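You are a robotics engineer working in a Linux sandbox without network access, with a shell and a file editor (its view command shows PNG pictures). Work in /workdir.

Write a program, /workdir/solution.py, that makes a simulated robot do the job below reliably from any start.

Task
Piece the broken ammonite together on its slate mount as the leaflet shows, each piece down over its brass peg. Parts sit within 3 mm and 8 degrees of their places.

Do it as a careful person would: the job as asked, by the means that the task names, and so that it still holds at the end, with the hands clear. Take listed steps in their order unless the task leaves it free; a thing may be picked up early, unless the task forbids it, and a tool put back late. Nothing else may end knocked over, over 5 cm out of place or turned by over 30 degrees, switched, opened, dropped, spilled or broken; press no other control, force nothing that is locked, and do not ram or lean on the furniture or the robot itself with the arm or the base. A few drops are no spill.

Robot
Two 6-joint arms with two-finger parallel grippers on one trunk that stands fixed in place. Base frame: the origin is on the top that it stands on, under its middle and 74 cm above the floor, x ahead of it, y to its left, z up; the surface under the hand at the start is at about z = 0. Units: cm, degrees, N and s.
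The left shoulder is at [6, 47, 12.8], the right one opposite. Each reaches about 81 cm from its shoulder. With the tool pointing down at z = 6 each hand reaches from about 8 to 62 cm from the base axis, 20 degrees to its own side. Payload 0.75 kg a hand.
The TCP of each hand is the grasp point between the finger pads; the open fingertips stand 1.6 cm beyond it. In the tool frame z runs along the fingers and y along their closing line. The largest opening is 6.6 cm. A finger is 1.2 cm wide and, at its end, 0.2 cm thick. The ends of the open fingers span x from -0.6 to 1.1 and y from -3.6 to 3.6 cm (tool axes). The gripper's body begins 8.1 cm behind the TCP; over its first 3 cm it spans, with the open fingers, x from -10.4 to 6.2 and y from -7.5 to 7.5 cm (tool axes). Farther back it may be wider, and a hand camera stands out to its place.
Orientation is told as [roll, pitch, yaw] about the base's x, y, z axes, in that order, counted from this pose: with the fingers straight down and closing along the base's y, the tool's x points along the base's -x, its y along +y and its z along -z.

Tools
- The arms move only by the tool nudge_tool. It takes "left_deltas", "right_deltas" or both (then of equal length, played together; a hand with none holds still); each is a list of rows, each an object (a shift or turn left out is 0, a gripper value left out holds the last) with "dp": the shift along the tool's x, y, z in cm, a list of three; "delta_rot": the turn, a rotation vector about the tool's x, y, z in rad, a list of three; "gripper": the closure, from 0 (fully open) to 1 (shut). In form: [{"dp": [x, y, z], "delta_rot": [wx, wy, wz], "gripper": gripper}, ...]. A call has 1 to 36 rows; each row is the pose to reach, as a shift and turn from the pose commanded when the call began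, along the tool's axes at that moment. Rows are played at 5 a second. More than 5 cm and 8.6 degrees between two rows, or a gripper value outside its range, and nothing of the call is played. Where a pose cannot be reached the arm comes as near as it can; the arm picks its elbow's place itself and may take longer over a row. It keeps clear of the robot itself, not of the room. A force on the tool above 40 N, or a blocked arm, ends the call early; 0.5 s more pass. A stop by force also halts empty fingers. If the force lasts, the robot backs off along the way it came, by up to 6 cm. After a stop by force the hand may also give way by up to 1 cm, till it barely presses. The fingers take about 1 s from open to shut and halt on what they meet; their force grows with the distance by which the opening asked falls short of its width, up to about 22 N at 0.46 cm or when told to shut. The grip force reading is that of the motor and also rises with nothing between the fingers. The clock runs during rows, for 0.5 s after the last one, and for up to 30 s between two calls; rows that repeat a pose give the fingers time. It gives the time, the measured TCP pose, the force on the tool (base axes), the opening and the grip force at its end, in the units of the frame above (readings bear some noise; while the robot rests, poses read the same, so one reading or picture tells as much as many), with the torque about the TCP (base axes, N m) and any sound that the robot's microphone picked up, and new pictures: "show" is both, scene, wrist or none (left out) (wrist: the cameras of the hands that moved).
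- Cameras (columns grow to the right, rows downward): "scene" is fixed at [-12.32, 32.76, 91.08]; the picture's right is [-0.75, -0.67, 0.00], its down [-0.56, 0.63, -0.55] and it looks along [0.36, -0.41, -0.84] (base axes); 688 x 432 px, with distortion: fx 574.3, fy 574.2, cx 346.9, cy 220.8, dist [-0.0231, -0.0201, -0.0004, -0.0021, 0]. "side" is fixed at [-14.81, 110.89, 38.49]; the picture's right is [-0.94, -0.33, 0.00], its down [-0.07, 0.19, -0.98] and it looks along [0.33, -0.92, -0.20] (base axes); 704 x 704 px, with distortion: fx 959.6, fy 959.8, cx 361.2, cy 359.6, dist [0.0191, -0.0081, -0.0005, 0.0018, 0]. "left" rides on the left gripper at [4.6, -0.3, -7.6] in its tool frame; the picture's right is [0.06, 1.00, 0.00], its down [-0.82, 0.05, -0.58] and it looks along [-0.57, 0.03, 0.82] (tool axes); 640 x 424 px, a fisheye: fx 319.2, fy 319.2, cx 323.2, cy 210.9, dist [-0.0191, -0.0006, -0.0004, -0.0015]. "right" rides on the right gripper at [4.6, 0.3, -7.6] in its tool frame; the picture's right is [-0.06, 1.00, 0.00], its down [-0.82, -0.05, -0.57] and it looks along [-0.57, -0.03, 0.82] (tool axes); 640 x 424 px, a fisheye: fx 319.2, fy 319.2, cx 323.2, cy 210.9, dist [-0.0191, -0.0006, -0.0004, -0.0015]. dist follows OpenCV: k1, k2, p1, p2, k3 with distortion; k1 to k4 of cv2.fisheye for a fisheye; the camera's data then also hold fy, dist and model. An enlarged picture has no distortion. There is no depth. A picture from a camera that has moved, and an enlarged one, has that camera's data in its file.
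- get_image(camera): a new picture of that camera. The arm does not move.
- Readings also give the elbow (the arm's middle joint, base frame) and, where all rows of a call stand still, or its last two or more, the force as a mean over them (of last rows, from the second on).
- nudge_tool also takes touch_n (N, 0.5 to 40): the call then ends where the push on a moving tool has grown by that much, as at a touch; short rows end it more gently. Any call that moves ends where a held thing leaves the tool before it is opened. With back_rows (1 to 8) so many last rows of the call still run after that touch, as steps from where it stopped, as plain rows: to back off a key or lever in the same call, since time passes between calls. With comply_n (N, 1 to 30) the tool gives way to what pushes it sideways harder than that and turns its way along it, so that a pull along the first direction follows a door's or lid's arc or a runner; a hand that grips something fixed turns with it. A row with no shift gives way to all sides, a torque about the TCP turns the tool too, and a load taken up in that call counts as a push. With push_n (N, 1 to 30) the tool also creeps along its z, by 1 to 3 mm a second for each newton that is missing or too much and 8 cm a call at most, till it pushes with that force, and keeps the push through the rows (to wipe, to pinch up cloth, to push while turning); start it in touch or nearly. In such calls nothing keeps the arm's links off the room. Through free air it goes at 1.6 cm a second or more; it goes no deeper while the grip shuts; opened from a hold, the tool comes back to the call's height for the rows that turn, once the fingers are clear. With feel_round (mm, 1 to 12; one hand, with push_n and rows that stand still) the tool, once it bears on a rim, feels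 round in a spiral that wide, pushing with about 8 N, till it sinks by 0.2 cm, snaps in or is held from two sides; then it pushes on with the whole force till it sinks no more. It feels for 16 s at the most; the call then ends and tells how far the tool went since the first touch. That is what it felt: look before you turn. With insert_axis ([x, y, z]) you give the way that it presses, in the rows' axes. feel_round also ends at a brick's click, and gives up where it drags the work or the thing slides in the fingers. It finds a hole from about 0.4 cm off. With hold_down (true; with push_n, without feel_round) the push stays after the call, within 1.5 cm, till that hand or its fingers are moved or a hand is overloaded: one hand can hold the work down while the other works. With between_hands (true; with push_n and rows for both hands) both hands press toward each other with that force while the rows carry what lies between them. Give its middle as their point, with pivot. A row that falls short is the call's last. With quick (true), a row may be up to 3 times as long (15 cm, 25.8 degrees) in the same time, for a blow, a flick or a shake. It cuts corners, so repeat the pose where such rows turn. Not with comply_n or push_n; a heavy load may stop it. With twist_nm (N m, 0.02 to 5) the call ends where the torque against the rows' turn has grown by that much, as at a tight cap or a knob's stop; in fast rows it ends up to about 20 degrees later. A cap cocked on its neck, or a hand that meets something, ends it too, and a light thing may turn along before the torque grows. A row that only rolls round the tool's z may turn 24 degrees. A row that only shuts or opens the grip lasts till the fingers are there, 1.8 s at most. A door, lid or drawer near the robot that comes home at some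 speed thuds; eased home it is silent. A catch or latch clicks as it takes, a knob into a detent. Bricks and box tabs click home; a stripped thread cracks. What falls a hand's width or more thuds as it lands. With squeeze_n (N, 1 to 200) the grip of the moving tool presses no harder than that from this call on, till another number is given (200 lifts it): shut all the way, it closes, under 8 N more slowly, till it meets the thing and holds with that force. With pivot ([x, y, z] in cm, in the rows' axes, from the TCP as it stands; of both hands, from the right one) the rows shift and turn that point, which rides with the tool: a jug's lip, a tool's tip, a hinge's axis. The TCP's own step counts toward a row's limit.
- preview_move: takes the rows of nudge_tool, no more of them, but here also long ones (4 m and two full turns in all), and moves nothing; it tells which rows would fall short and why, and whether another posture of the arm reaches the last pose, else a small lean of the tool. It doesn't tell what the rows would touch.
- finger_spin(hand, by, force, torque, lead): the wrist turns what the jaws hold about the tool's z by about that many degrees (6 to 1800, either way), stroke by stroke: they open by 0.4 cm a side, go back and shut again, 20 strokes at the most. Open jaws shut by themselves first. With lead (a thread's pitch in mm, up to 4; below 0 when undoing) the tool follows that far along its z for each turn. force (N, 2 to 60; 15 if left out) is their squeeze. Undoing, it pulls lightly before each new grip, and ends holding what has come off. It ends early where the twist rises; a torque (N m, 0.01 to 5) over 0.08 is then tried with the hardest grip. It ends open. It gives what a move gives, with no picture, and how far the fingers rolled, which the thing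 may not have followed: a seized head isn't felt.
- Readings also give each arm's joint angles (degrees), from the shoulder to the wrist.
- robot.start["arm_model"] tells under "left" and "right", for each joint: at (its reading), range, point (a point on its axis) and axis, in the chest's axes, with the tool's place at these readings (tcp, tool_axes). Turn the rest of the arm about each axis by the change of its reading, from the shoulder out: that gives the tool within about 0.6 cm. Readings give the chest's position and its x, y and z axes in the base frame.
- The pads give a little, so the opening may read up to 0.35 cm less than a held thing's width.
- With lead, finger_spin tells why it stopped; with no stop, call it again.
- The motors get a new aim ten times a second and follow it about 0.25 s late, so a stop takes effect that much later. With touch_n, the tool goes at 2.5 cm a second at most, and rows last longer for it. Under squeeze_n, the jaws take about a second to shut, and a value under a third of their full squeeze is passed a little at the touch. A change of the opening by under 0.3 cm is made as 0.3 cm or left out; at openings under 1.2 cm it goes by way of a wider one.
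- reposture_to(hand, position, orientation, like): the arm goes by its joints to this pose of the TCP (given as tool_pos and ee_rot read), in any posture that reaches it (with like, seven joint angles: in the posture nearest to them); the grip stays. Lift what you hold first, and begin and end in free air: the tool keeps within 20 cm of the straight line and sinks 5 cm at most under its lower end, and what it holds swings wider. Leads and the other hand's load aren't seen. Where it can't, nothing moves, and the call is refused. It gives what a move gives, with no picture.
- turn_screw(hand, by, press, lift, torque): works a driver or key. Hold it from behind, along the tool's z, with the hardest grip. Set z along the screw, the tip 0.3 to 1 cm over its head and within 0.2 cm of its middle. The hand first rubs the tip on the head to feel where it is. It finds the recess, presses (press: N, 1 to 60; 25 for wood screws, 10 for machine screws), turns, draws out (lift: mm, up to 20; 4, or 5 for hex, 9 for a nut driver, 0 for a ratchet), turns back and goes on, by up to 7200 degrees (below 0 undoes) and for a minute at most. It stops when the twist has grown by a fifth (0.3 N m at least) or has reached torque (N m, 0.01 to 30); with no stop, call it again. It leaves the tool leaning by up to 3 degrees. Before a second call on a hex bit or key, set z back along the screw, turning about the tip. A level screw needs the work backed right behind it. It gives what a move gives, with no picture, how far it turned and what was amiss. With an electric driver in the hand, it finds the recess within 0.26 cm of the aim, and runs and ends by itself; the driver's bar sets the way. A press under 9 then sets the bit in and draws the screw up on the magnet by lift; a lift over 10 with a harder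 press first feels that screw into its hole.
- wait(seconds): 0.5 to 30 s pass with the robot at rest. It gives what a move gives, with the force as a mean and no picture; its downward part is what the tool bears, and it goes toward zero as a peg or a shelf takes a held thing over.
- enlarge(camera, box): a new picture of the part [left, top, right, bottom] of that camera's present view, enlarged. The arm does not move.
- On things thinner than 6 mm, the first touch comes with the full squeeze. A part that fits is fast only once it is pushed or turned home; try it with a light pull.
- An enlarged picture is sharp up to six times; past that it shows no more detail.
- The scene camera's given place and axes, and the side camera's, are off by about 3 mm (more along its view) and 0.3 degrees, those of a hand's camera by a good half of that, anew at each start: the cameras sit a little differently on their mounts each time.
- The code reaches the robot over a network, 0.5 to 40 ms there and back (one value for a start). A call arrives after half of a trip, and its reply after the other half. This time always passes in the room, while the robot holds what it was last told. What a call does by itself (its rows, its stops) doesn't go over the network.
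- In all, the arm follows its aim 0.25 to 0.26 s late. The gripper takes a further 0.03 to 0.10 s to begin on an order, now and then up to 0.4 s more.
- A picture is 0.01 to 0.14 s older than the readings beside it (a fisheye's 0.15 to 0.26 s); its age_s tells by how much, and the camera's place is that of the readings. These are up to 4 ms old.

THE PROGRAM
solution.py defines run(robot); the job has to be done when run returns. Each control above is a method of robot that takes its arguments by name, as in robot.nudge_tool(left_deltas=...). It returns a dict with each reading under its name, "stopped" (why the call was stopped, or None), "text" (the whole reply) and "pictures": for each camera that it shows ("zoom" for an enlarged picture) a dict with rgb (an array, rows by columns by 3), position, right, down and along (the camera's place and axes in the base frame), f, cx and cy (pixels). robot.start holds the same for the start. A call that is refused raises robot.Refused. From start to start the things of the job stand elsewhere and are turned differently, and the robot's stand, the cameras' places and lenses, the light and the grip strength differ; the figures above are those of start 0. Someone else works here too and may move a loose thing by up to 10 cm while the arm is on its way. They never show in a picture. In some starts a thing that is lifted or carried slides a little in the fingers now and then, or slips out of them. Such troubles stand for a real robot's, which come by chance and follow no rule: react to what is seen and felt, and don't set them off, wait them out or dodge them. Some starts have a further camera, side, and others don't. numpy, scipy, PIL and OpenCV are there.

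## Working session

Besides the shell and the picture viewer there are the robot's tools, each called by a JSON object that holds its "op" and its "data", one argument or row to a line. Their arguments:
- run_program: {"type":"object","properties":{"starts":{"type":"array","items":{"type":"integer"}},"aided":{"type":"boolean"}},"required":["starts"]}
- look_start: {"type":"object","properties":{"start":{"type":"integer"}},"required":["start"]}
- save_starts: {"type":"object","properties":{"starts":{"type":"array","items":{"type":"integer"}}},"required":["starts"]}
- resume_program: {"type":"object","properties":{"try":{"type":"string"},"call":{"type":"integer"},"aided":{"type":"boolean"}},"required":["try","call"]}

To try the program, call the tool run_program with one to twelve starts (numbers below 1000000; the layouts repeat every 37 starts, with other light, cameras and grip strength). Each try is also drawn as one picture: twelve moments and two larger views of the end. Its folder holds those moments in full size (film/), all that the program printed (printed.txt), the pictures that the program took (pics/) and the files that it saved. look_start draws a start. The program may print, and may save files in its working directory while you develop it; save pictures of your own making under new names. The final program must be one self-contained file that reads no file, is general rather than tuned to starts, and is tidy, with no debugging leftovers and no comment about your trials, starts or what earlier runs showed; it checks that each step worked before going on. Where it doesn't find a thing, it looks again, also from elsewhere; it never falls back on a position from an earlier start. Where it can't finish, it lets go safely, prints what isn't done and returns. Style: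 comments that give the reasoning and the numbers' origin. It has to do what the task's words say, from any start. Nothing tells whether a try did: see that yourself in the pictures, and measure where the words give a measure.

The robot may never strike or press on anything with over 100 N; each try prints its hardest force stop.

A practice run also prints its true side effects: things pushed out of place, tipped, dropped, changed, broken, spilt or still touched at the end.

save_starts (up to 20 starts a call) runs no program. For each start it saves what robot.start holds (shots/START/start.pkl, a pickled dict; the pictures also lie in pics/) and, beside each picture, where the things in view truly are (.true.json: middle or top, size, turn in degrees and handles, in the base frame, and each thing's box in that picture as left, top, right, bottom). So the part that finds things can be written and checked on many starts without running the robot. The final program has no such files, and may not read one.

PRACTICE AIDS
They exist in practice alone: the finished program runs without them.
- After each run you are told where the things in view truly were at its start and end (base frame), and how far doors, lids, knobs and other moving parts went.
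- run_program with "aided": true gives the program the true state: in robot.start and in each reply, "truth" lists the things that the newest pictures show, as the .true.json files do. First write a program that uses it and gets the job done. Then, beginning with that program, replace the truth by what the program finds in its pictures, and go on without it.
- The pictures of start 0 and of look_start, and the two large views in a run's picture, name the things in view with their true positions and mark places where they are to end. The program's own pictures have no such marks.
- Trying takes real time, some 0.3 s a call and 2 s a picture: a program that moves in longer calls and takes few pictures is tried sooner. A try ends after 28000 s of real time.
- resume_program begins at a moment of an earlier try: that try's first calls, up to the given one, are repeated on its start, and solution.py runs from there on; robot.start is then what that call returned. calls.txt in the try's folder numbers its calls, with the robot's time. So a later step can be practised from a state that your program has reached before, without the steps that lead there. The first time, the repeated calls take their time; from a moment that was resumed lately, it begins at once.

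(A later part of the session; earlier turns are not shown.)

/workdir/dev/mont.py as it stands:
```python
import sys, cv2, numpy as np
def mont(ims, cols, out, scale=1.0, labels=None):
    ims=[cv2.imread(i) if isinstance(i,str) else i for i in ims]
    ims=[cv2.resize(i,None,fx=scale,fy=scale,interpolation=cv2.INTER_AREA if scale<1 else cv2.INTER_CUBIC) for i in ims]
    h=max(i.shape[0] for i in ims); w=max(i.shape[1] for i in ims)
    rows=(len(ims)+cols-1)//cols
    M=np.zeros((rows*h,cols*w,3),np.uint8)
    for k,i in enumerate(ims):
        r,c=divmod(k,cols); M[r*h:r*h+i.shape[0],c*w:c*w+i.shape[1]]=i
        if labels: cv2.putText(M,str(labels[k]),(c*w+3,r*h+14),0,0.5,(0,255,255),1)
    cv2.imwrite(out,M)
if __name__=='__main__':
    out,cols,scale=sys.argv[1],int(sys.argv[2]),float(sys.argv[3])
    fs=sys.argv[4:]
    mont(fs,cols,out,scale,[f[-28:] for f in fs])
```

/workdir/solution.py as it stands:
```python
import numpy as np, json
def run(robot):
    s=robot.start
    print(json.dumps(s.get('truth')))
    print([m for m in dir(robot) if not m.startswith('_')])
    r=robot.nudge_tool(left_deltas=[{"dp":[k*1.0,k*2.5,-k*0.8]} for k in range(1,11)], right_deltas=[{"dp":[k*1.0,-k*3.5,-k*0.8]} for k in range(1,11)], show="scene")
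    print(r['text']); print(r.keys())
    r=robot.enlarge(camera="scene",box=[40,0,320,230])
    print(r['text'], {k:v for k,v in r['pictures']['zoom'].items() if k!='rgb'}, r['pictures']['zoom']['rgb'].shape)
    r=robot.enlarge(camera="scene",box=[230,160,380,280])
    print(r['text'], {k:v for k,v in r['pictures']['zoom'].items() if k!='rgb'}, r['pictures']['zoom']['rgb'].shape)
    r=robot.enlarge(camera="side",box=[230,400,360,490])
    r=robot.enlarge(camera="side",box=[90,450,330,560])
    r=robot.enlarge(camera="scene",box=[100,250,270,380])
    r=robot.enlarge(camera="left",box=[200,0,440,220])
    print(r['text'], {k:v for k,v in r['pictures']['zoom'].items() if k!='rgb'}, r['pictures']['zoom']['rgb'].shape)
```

View /workdir/dev/v/a.png

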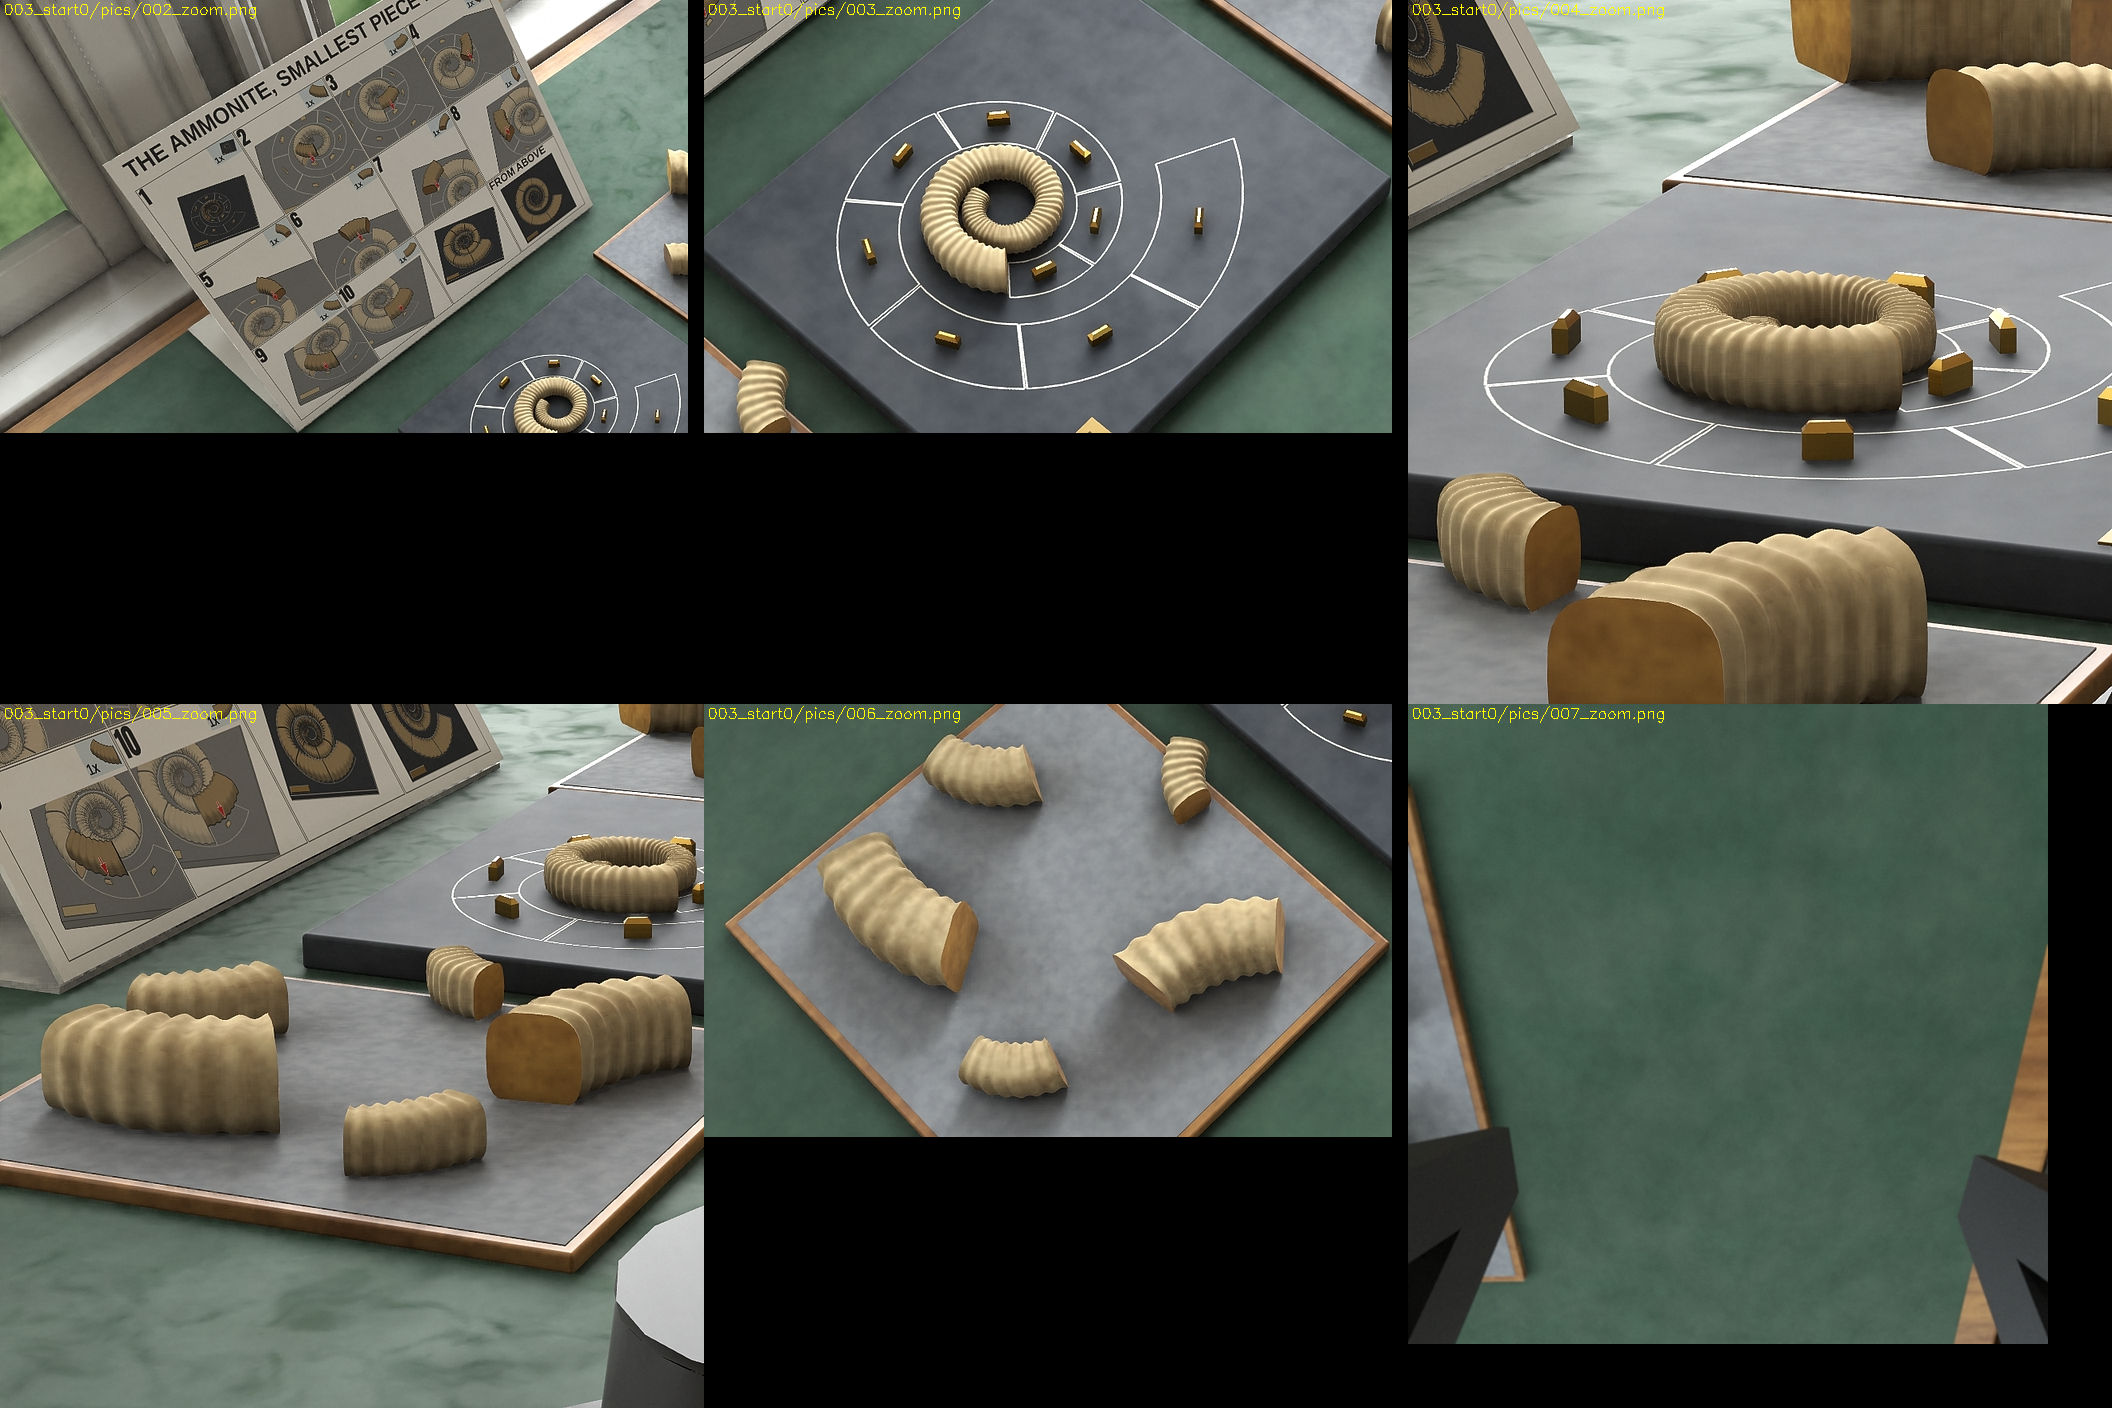

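```bash
cd /workdir; cat > dev/base.py <<'E'
import numpy as np, cv2, pickle, time
from scipy.spatial.transform import Rotation as Rot
DOWN=np.diag([-1.,1,-1])
def T(R=None,p=(0,0,0)):
    M=np.eye(4)
    if R is not None: M[:3,:3]=R
    M[:3,3]=p; return M
def inv(M): return T(M[:3,:3].T,-M[:3,:3].T@M[:3,3])
def rv(v): return Rot.from_rotvec(v).as_matrix()
def lg(R): return Rot.from_matrix(R).as_rotvec()
def rpy(a): return Rot.from_euler('xyz',a,degrees=True).as_matrix()@DOWN
def P(x,y,z,r=0,p=0,yw=0): return T(rpy([r,p,yw]),[x,y,z])
def rd(r,h): return T(rpy(r[h+'_ee_rot']),r[h+'_tool_pos'])
class Rec:
    def __init__(s,robot):
        s.robot=robot; s.start=robot.start; s.Refused=robot.Refused; s.log=[]; s.tag=None
        s.last=robot.start; s.add('start',{},robot.start)
    def add(s,n,kw,r):
        d=dict(r); d['pictures']={c:{k:v for k,v in p.items() if k!='rgb'} for c,p in (r.get('pictures') or {}).items()}
        s.log.append((n,kw,d,s.tag)); s.tag=None
        if 'left_tool_pos' in r: s.last=r
    def __getattr__(s,n):
        def f(**kw):
            r=getattr(s.robot,n)(**kw); s.add(n,kw,r); return r
        return f
    def save(s): pickle.dump(s.log,open('log.pkl','wb'))
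class Hand:
    def __init__(s,rb,h): s.rb=rb; s.h=h; s.cmd=rd(rb.start,h)
    def rep(s,x,y,z,r=0,p=0,yw=0):
        o=s.rb.reposture_to(hand=s.h,position=[x,y,z],orientation=[r,p,yw]); s.cmd=P(x,y,z,r,p,yw); return o
    def go(s,G,step=3.0,hold=0,grip=None,**kw):
        D=inv(s.cmd)@G; w=lg(D[:3,:3]); d=D[:3,3]
        n=int(max(1,np.ceil(np.linalg.norm(d)/step),np.ceil(np.linalg.norm(w)/0.14)))
        rows=[{'dp':(d*k/n).tolist(),'delta_rot':(w*k/n).tolist()} for k in list(range(1,n+1))+[n]*hold]
        if grip is not None:
            for r in rows: r['gripper']=grip
        s.rb.tag=('cmd',s.h,G.copy())
        o=s.rb.nudge_tool(**{s.h+'_deltas':rows},**kw); s.cmd=G.copy()
        if o['stopped']: print('STOP',o['text'])
        return o
E
cat dev/base.py > solution.py; cat >> solution.py <<'E'
def run(robot):
    rb=Rec(robot)
    try:
        L=Hand(rb,'left'); R=Hand(rb,'right')
        print(L.rep(30,35,22)['text'])
        print(R.rep(30,-35,22)['text'])
        print(rb.preview_move(right_deltas=[{'dp':[0,0,0]},{'dp':[-10,50,15]}])['text'])
        for b in ([200,130,410,320],[240,175,330,235],[280,175,370,235],[240,215,330,275],[280,215,370,275],[50,40,170,130],[150,0,280,110],[110,110,230,220],[200,80,310,170]):
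            rb.enlarge(camera='scene',box=b)
        for a in [(32,-7,20,0,35,0),(32,-7,14,0,35,0),(30,-7,12,0,20,0),(28,-7,10,0,0,0),(30,-7,7,0,0,0),(30,-10,8,0,0,45),(32,-10,8,0,0,90),(35,-9,8,0,0,135),(36,-7,8,0,0,180),(32,-10,12,0,0,90),(28,-7,10,0,0,0),(30,-4,8,0,0,-45),(32,-2,8,0,0,-90),(32,2,8,0,0,-90),(32,5,8,0,0,-90),(28,-7,10,0,0,0)]:
            R.go(P(*a),hold=2)
            o=rb.wait(seconds=1.0)
            print(a,o['right_tool_pos'],o['right_ee_rot'],o['right_wrist_force'],o['right_joint angles'])
            o=rb.get_image(camera='right')
        print(o['text'],o.keys())
        print(rb.enlarge(camera='right',box=[200,0,440,240])['text'])
    finally: rb.save()
E
```

```text
(no output)
```

{"op": "run_program", "data": {
  "starts": [0]
}}

```text
start 0: the program ran to its end; ended at 61 s after 61 calls; force stops 0; side effects: none; picture: runs/004_start0/film.png
truly, at the start (base frame, cm): slate mount middle [32.5, -6.0, 1.8], turned -90.0 degrees; ammonite piece middle [43.2, -37.7, 2.8], turned -158.0 degrees; ammonite piece middle [39.3, 26.0, 2.7], turned 10.0 degrees; ammonite piece middle [26.1, 17.4, 2.5], turned -110.0 degrees; ammonite piece middle [24.3, -26.7, 2.4], turned 166.0 degrees; ammonite piece middle [36.5, -28.0, 2.2], turned -146.0 degrees; ammonite piece middle [42.8, 18.2, 2.1], turned 39.0 degrees; ammonite piece middle [25.8, -39.7, 2.0], turned -30.0 degrees; ammonite piece middle [29.1, 27.4, 1.9], turned 46.0 degrees; ammonite piece middle [34.7, 11.3, 1.8], turned -33.0 degrees; fossil board middle [33.5, 21.5, 0.4], turned -90.0 degrees; ammonite leaflet middle [61.5, -7.1, 13.3], turned -91.0 degrees; fossil board middle [33.5, -33.5, 0.4], turned -90.0 degrees
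truly, at the end (base frame, cm): slate mount middle [32.5, -6.0, 1.8], turned -90.0 degrees; ammonite piece middle [43.2, -37.7, 2.8], turned -158.0 degrees; ammonite piece middle [39.3, 26.0, 2.7], turned 10.0 degrees; ammonite piece middle [26.1, 17.4, 2.5], turned -110.0 degrees; ammonite piece middle [24.3, -26.7, 2.4], turned 166.0 degrees; ammonite piece middle [36.5, -28.0, 2.2], turned -146.0 degrees; ammonite piece middle [42.8, 18.2, 2.1], turned 39.0 degrees; ammonite piece middle [25.8, -39.7, 2.0], turned -30.0 degrees; ammonite piece middle [29.1, 27.4, 1.9], turned 46.0 degrees; ammonite piece middle [34.7, 11.3, 1.8], turned -33.0 degrees; fossil board middle [33.5, 21.5, 0.4], turned -90.0 degrees; fossil board middle [33.5, -33.5, 0.4], turned -90.0 degrees; ammonite leaflet middle [61.5, -7.1, 13.3], turned -91.0 degrees
3.0, 3.1]
right_wrist_torque: [-0.11, 0.13, 0.0]
right_grip_width: 6.6
right_finger_force: 0.1
right_joint angles: [26.8, -15.6, 0.0, 109.3, -0.2, 88.0, 26.6]
right_elbow: [3.89, -48.1, 43.28]
chest position: [-0.01, 0.01, 12.78]
chest axes: [[1.0, 0.0, 0.0], [0.0, 1.0, 0.0], [0.0, 0.0, 1.0]]
right hand would fall short: row 2 (row 2: the arm is stretched; short by 14.2 cm and 0.0 degrees; no clear posture reaches the last pose from here)
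(32, -7, 20, 0, 35, 0) [32.22, -7.03, 19.36] [-0.9, 35.2, -0.9] [-8.2, -8.8, -2.6] [46.7, 46.1, 0.0, 31.6, 30.2, 124.5, 59.7]
(32, -7, 14, 0, 35, 0) [32.09, -7.1, 11.74] [-2.9, 36.7, -2.0] [7.9, 8.7, 0.3] [46.8, 45.7, 0.0, 47.7, 26.8, 112.6, 52.4]
(30, -7, 12, 0, 20, 0) [30.07, -7.2, 9.9] [-2.4, 21.6, -0.8] [6.9, 7.1, 0.6] [52.2, 34.3, 0.0, 66.8, 15.7, 94.1, 51.5]
(28, -7, 10, 0, 0, 0) [27.98, -7.27, 8.12] [-2.0, 1.7, 0.0] [4.5, 7.4, -1.0] [60.8, 24.5, 0.0, 84.0, 0.6, 74.1, 60.6]
(30, -7, 7, 0, 0, 0) [29.81, -7.06, 6.72] [-0.4, 0.5, 0.0] [-0.7, 0.4, 1.5] [59.1, 26.2, 0.0, 84.1, 0.3, 70.4, 59.0]
(30, -10, 8, 0, 0, 45) [29.77, -10.22, 6.22] [-0.5, 2.3, 45.1] [3.9, 5.6, -1.0] [57.1, 22.8, 0.0, 90.8, 0.0, 68.9, 11.9]
(32, -10, 8, 0, 0, 90) [31.76, -10.19, 7.51] [0.5, 0.8, 90.0] [-4.3, -4.4, -0.9] [55.1, 23.0, 0.0, 87.7, -0.1, 70.3, -34.9]
(35, -9, 8, 0, 0, 135) [34.76, -9.17, 7.46] [0.7, 0.1, 135.0] [-5.3, -6.7, -0.4] [52.8, 27.7, 0.0, 80.2, 0.0, 72.9, -82.3]
(36, -7, 8, 0, 0, 180) [35.96, -7.3, 7.45] [0.6, -0.4, 179.7] [-3.8, -6.4, -0.6] [53.0, 32.0, 0.0, 72.8, -0.1, 75.9, -126.7]
(32, -10, 12, 0, 0, 90) [32.15, -10.13, 10.11] [1.4, 1.9, 90.3] [5.2, 5.7, -0.1] [54.7, 22.8, 0.0, 82.8, 0.0, 76.7, -35.6]
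(28, -7, 10, 0, 0, 0) [28.03, -7.21, 9.49] [-0.6, 0.4, 0.2] [0.2, 1.7, 1.7] [61.0, 22.6, 0.0, 84.3, 0.1, 73.8, 60.7]
(30, -4, 8, 0, 0, -45) [29.76, -4.34, 7.43] [-0.9, -0.4, -44.8] [-3.1, -4.5, 0.7] [61.0, 30.4, 0.0, 75.6, -0.1, 74.9, 105.7]
(32, -2, 8, 0, 0, -90) [31.76, -2.17, 7.36] [-0.3, -0.5, -89.5] [-4.4, -6.8, 0.1] [60.1, 36.2, 0.0, 65.6, 0.0, 78.7, 149.5]
(32, 2, 8, 0, 0, -90) [32.02, 1.79, 7.29] [-0.3, -0.8, -89.9] [-4.7, -10.1, -0.7] [62.0, 45.8, 0.0, 48.4, -0.1, 86.6, 151.8]
(32, 5, 8, 0, 0, -90) [32.05, 4.86, 7.23] [-0.3, -0.8, -89.9] [-4.9, -10.0, -1.2] [63.4, 57.5, 0.0, 26.1, -0.1, 97.2, 153.2]
(28, -7, 10, 0, 0, 0) [27.72, -7.07, 8.13] [-2.5, 1.2, -0.1] [3.6, 7.3, 0.3] [61.5, 24.7, 0.0, 83.7, -0.1, 74.3, 61.5]
taken dict_keys(['stopped', 'text', 'taken', 'pictures'])
2.09 times; it has an f, cx and cy of its own
```

```bash
cd /workdir; ls runs/004_start0 runs/004_start0/pics | grep -v json | tr '\n' ' '; head -c 600 runs/004_start0/printed.txt; python3 dev/mont.py dev/v/a.png 3 1 $(ls runs/004_start0/pics/*zoom*.png | head -9); python3 dev/mont.py dev/v/b.png 4 0.75 $(ls runs/004_start0/pics/*right*.png | tail -16)
```

```text
runs/004_start0: calls.txt film film.png log.pkl pics printed.txt solution.py  runs/004_start0/pics: 000_left.png 000_right.png 000_scene.png 000_side.png 004_zoom.png 005_zoom.png 006_zoom.png 007_zoom.png 008_zoom.png 009_zoom.png 010_zoom.png 011_zoom.png 012_zoom.png 016_right.png 019_right.png 023_right.png 026_right.png 030_right.png 034_right.png 037_right.png 041_right.png 045_right.png 048_right.png 052_right.png 056_right.png 059_right.png 063_right.png 066_right.png 070_right.png 071_zoom.png time_s: 1.3
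left_tool_pos: [30.15, 34.75, 21.39]
left_ee_rot: [0.5, 1.3, 0.1]
left_wrist_force: [5.0, -3.2, 3.5]
left_wrist_torque: [0.05, 0.17, 0.02]
left_grip_width: 6.6
left_finger_force: 0.2
left_joint angles: [26.8, -15.7, 0.0, 109.3, 0.1, 87.7, 26.9]
left_elbow: [3.9, 48.09, 43.3]
right_tool_pos: [33.72, -10.98, 21.44]
right_ee_rot: [-0.5, 0.2, 0.0]
right_wrist_force: [-0.9, -1.5, -1.4]
right_wrist_torque: [0.19, -0.09, 0.0]
right_grip_width: 6.6
right_finger_force: 0.0
right_joint angles: [52.5, 19.8, 0.0, 65.6, -0.1, 95.2, 52.4]
right_elbow: [15.62, -34.49, 39.0]
chest position: [-0.01
```

View /workdir/dev/v/a.png

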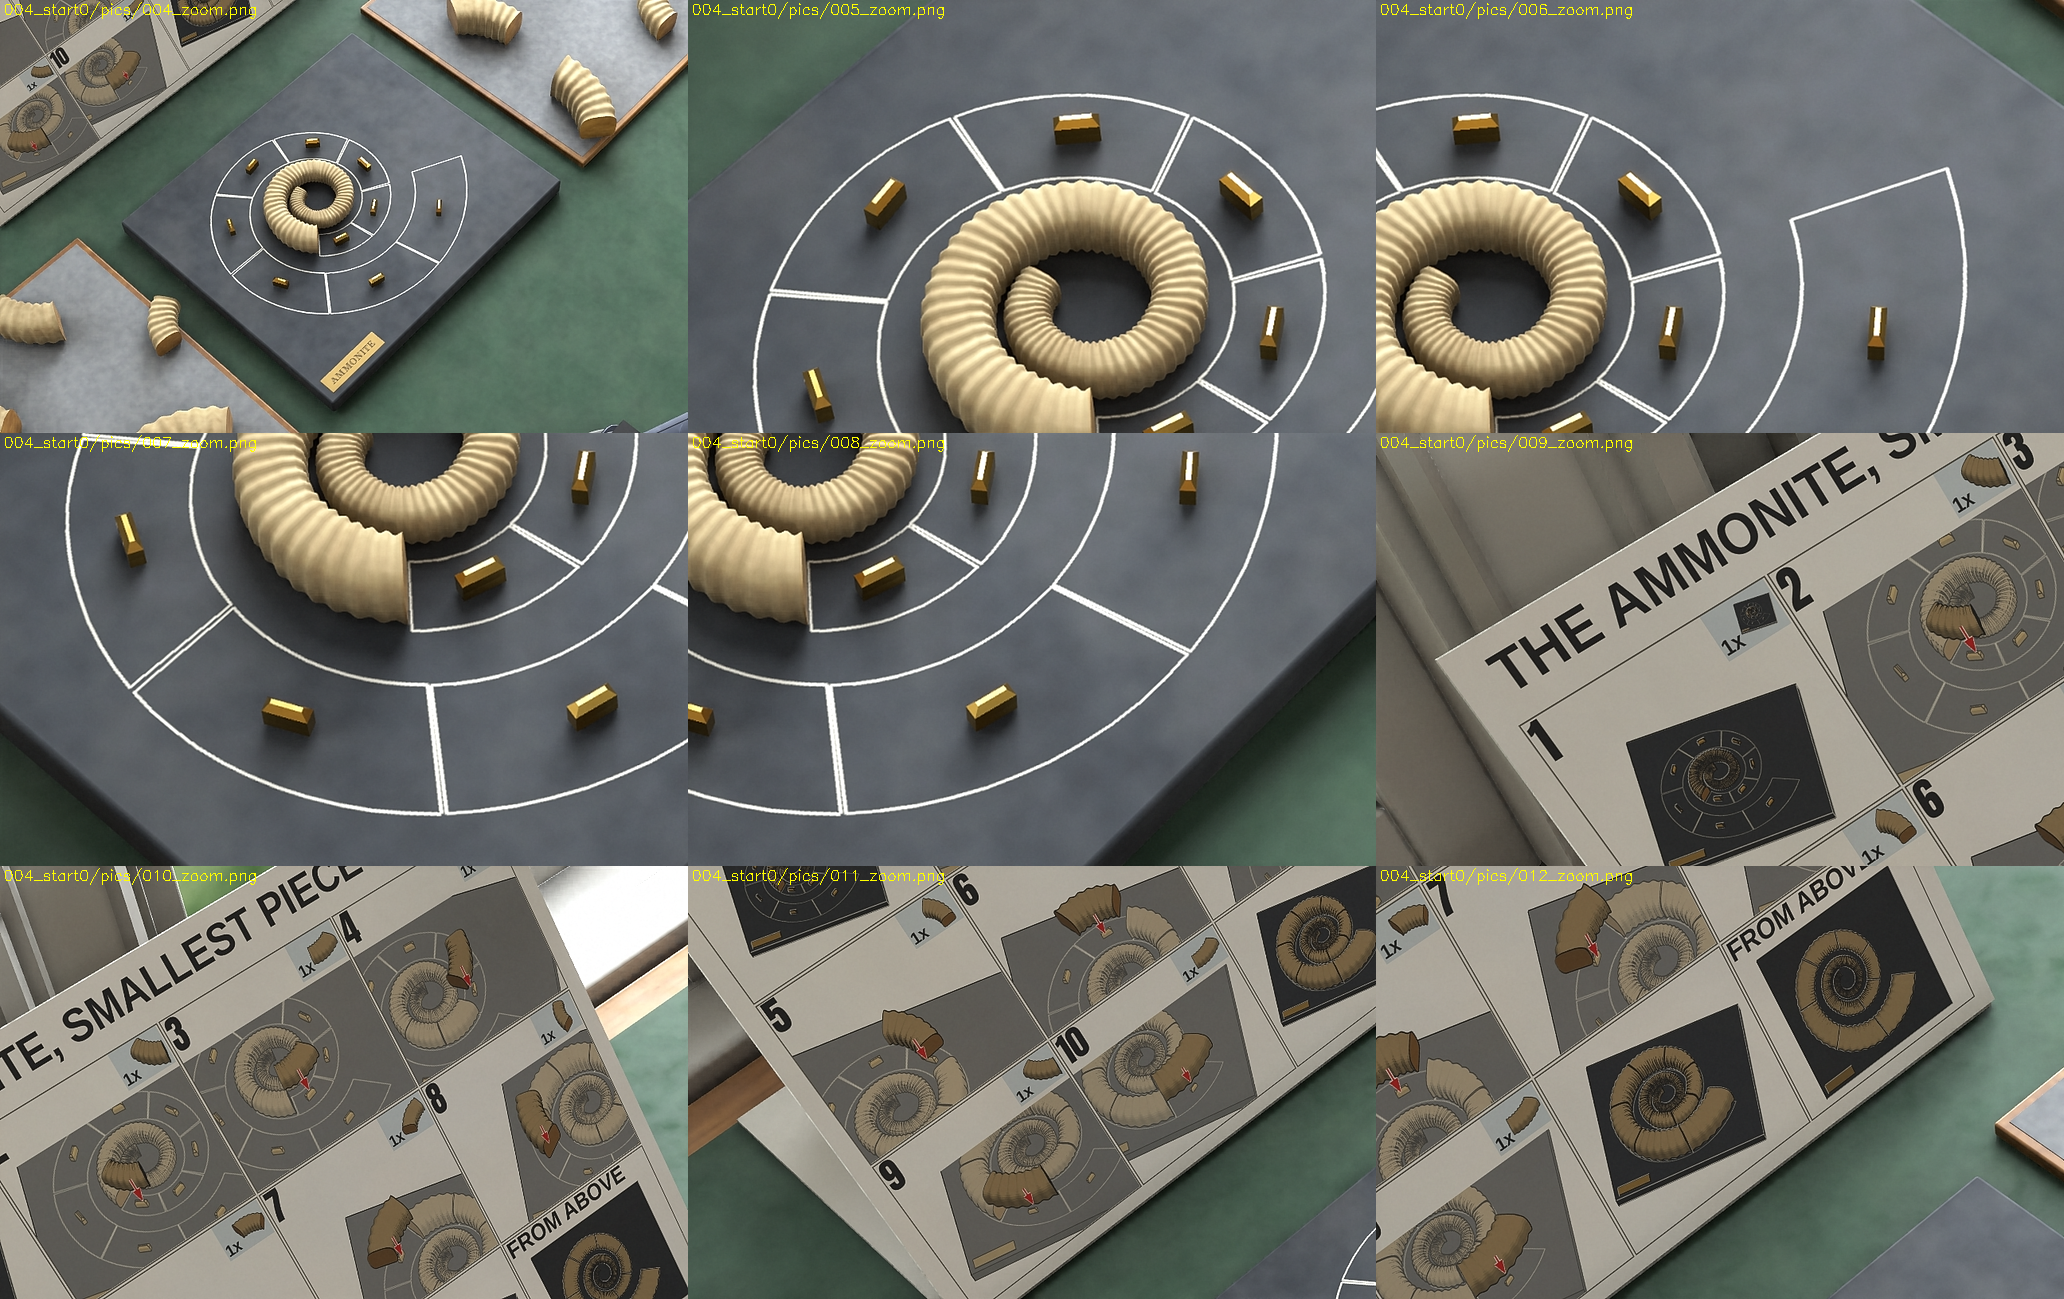

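View /workdir/dev/v/b.png

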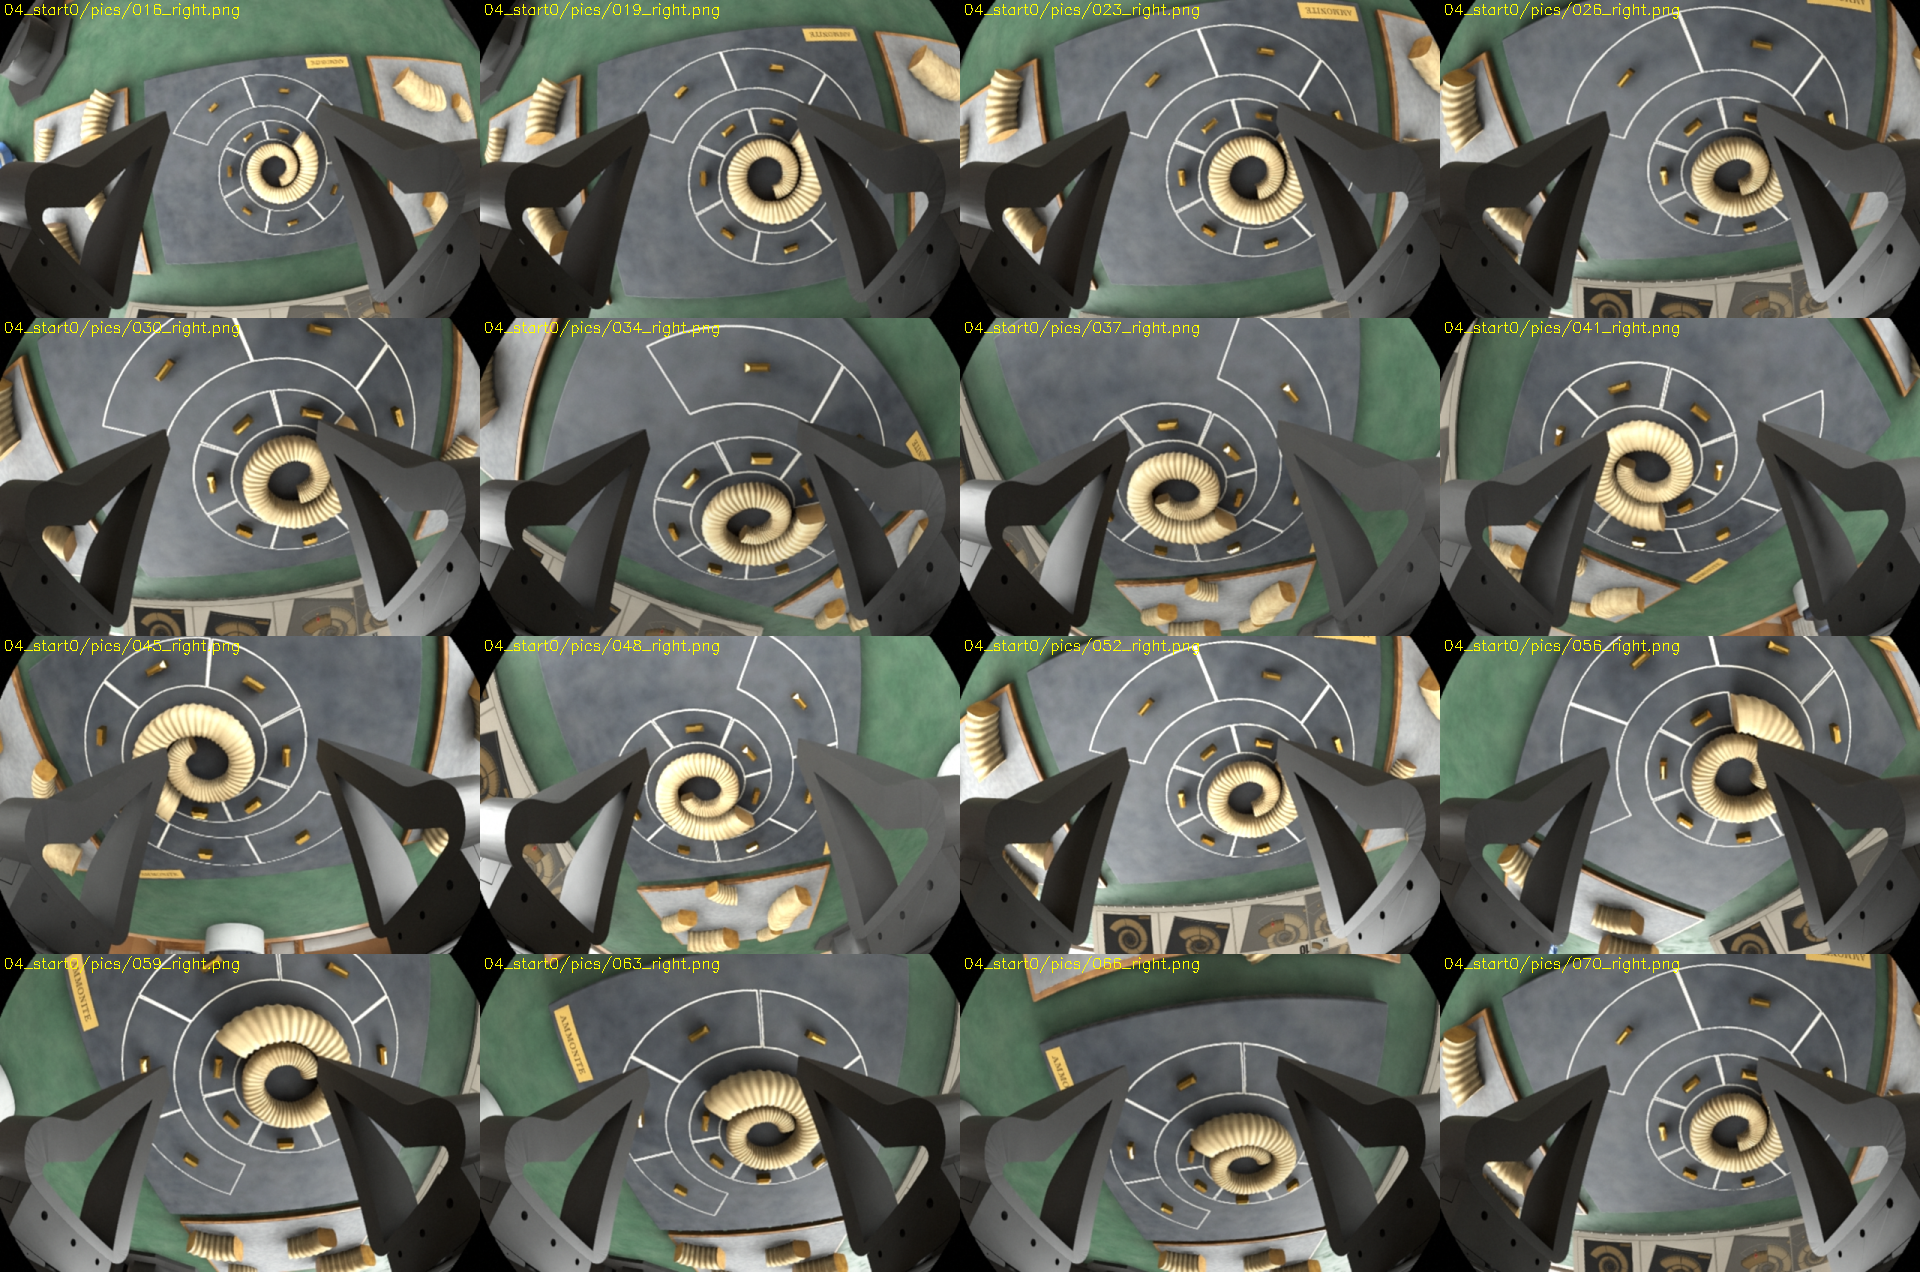

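```bash
cd /workdir
cat > dev/cam.py <<'E'
import numpy as np, cv2, json
from base import *
class Cam:
    def __init__(s,d,rgb=None):
        s.d=d; s.rgb=rgb; s.f=d['f']; s.fy=d.get('fy',d['f']); s.cx=d['cx']; s.cy=d['cy']; s.model=d.get('model'); s.k=np.array(d.get('dist',[0]*5))
        R=np.array([d['right'],d['down'],d['along']]).T; u,_,v=np.linalg.svd(R)
        s.T=T(u@v,d['position'])
    def pc(s,X):
        if s.model=='fisheye':
            r=np.hypot(X[...,0],X[...,1])+1e-12; th=np.arctan2(r,X[...,2]); t2=th*th; k=s.k
            g=th*(1+t2*(k[0]+t2*(k[1]+t2*(k[2]+t2*k[3]))))/r
            x=X[...,0]*g; y=X[...,1]*g
        else:
            x=X[...,0]/X[...,2]; y=X[...,1]/X[...,2]
            if s.model=='radial':
                k=s.k; r2=x*x+y*y; g=1+r2*(k[0]+r2*(k[1]+r2*k[4]))
                x,y=x*g+2*k[2]*x*y+k[3]*(r2+2*x*x), y*g+k[2]*(r2+2*y*y)+2*k[3]*x*y
        return np.stack([s.f*x+s.cx,s.fy*y+s.cy],-1)
    def pw(s,X,Tc=None):
        Tc=s.T if Tc is None else Tc
        return s.pc((X-Tc[:3,3])@Tc[:3,:3])
def load(p):
    return Cam(json.load(open(p+'.json')),cv2.imread(p+'.png')[...,::-1].copy())
def ap(M,X): return X@M[:3,:3].T+M[:3,3]
def ex(v): return T(rv(v[3:6]),v[:3])
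def samp(im,uv):
    from scipy.ndimage import map_coordinates
    return map_coordinates(im,[uv[...,1],uv[...,0]],order=1,mode='constant',cval=np.nan)
E
cd dev; cat > /tmp/a.py <<'E'
import sys; sys.path.insert(0,'/workdir/dev')
from cam import *
from scipy.optimize import least_squares
c=load('/workdir/runs/004_start0/pics/004_zoom')
M=T(rv([0,0,-np.pi/2]),[32.5,-6,1.5])
cor=np.array([[-13.5,-12,0],[13.5,-12,0],[13.5,12,0],[-13.5,12,0.]])
print(c.pw(ap(M,cor)))
obs=np.array([[334,399],[560,182],[351,34],[122,224.]])
r=least_squares(lambda v:(c.pw(ap(M@ex([v[0],v[1],v[2],0,0,v[3]]),cor))-obs).ravel(),np.zeros(4)); print(r.x,r.fun)
v=r.x; M2=M@ex([v[0],v[1],v[2],0,0,v[3]]); np.save('M2.npy',M2)
s=40
gx,gy=np.meshgrid((np.arange(30*s)-15*s)/s,-(np.arange(26*s)-13*s)/s)
uv=c.pw(ap(M2,np.stack([gx,gy,0*gx],-1))).astype(np.float32)
o=cv2.remap(c.rgb,uv[...,0],uv[...,1],cv2.INTER_CUBIC)[...,::-1].copy()
for k in range(-15,16,1):
    for j in range(-13,14,1): cv2.circle(o,(15*s+k*s,13*s-j*s),3 if k%5==0 and j%5==0 else 1,(0,0,255),-1)
cv2.imwrite('v/a.png',o)
E
python3 /tmp/a.py
```

```text
[[335.86949464 405.18095879]
 [563.20213492 181.23101814]
 [353.88799916  33.62806611]
 [123.53344517 223.85701165]]
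[ 0.31854411  0.65271819 -0.85643618  0.00132344] [-0.3302401   2.71844087 -1.36385399 -1.89734994  0.36087744  0.1557689
  1.36731226 -1.24280767]
```

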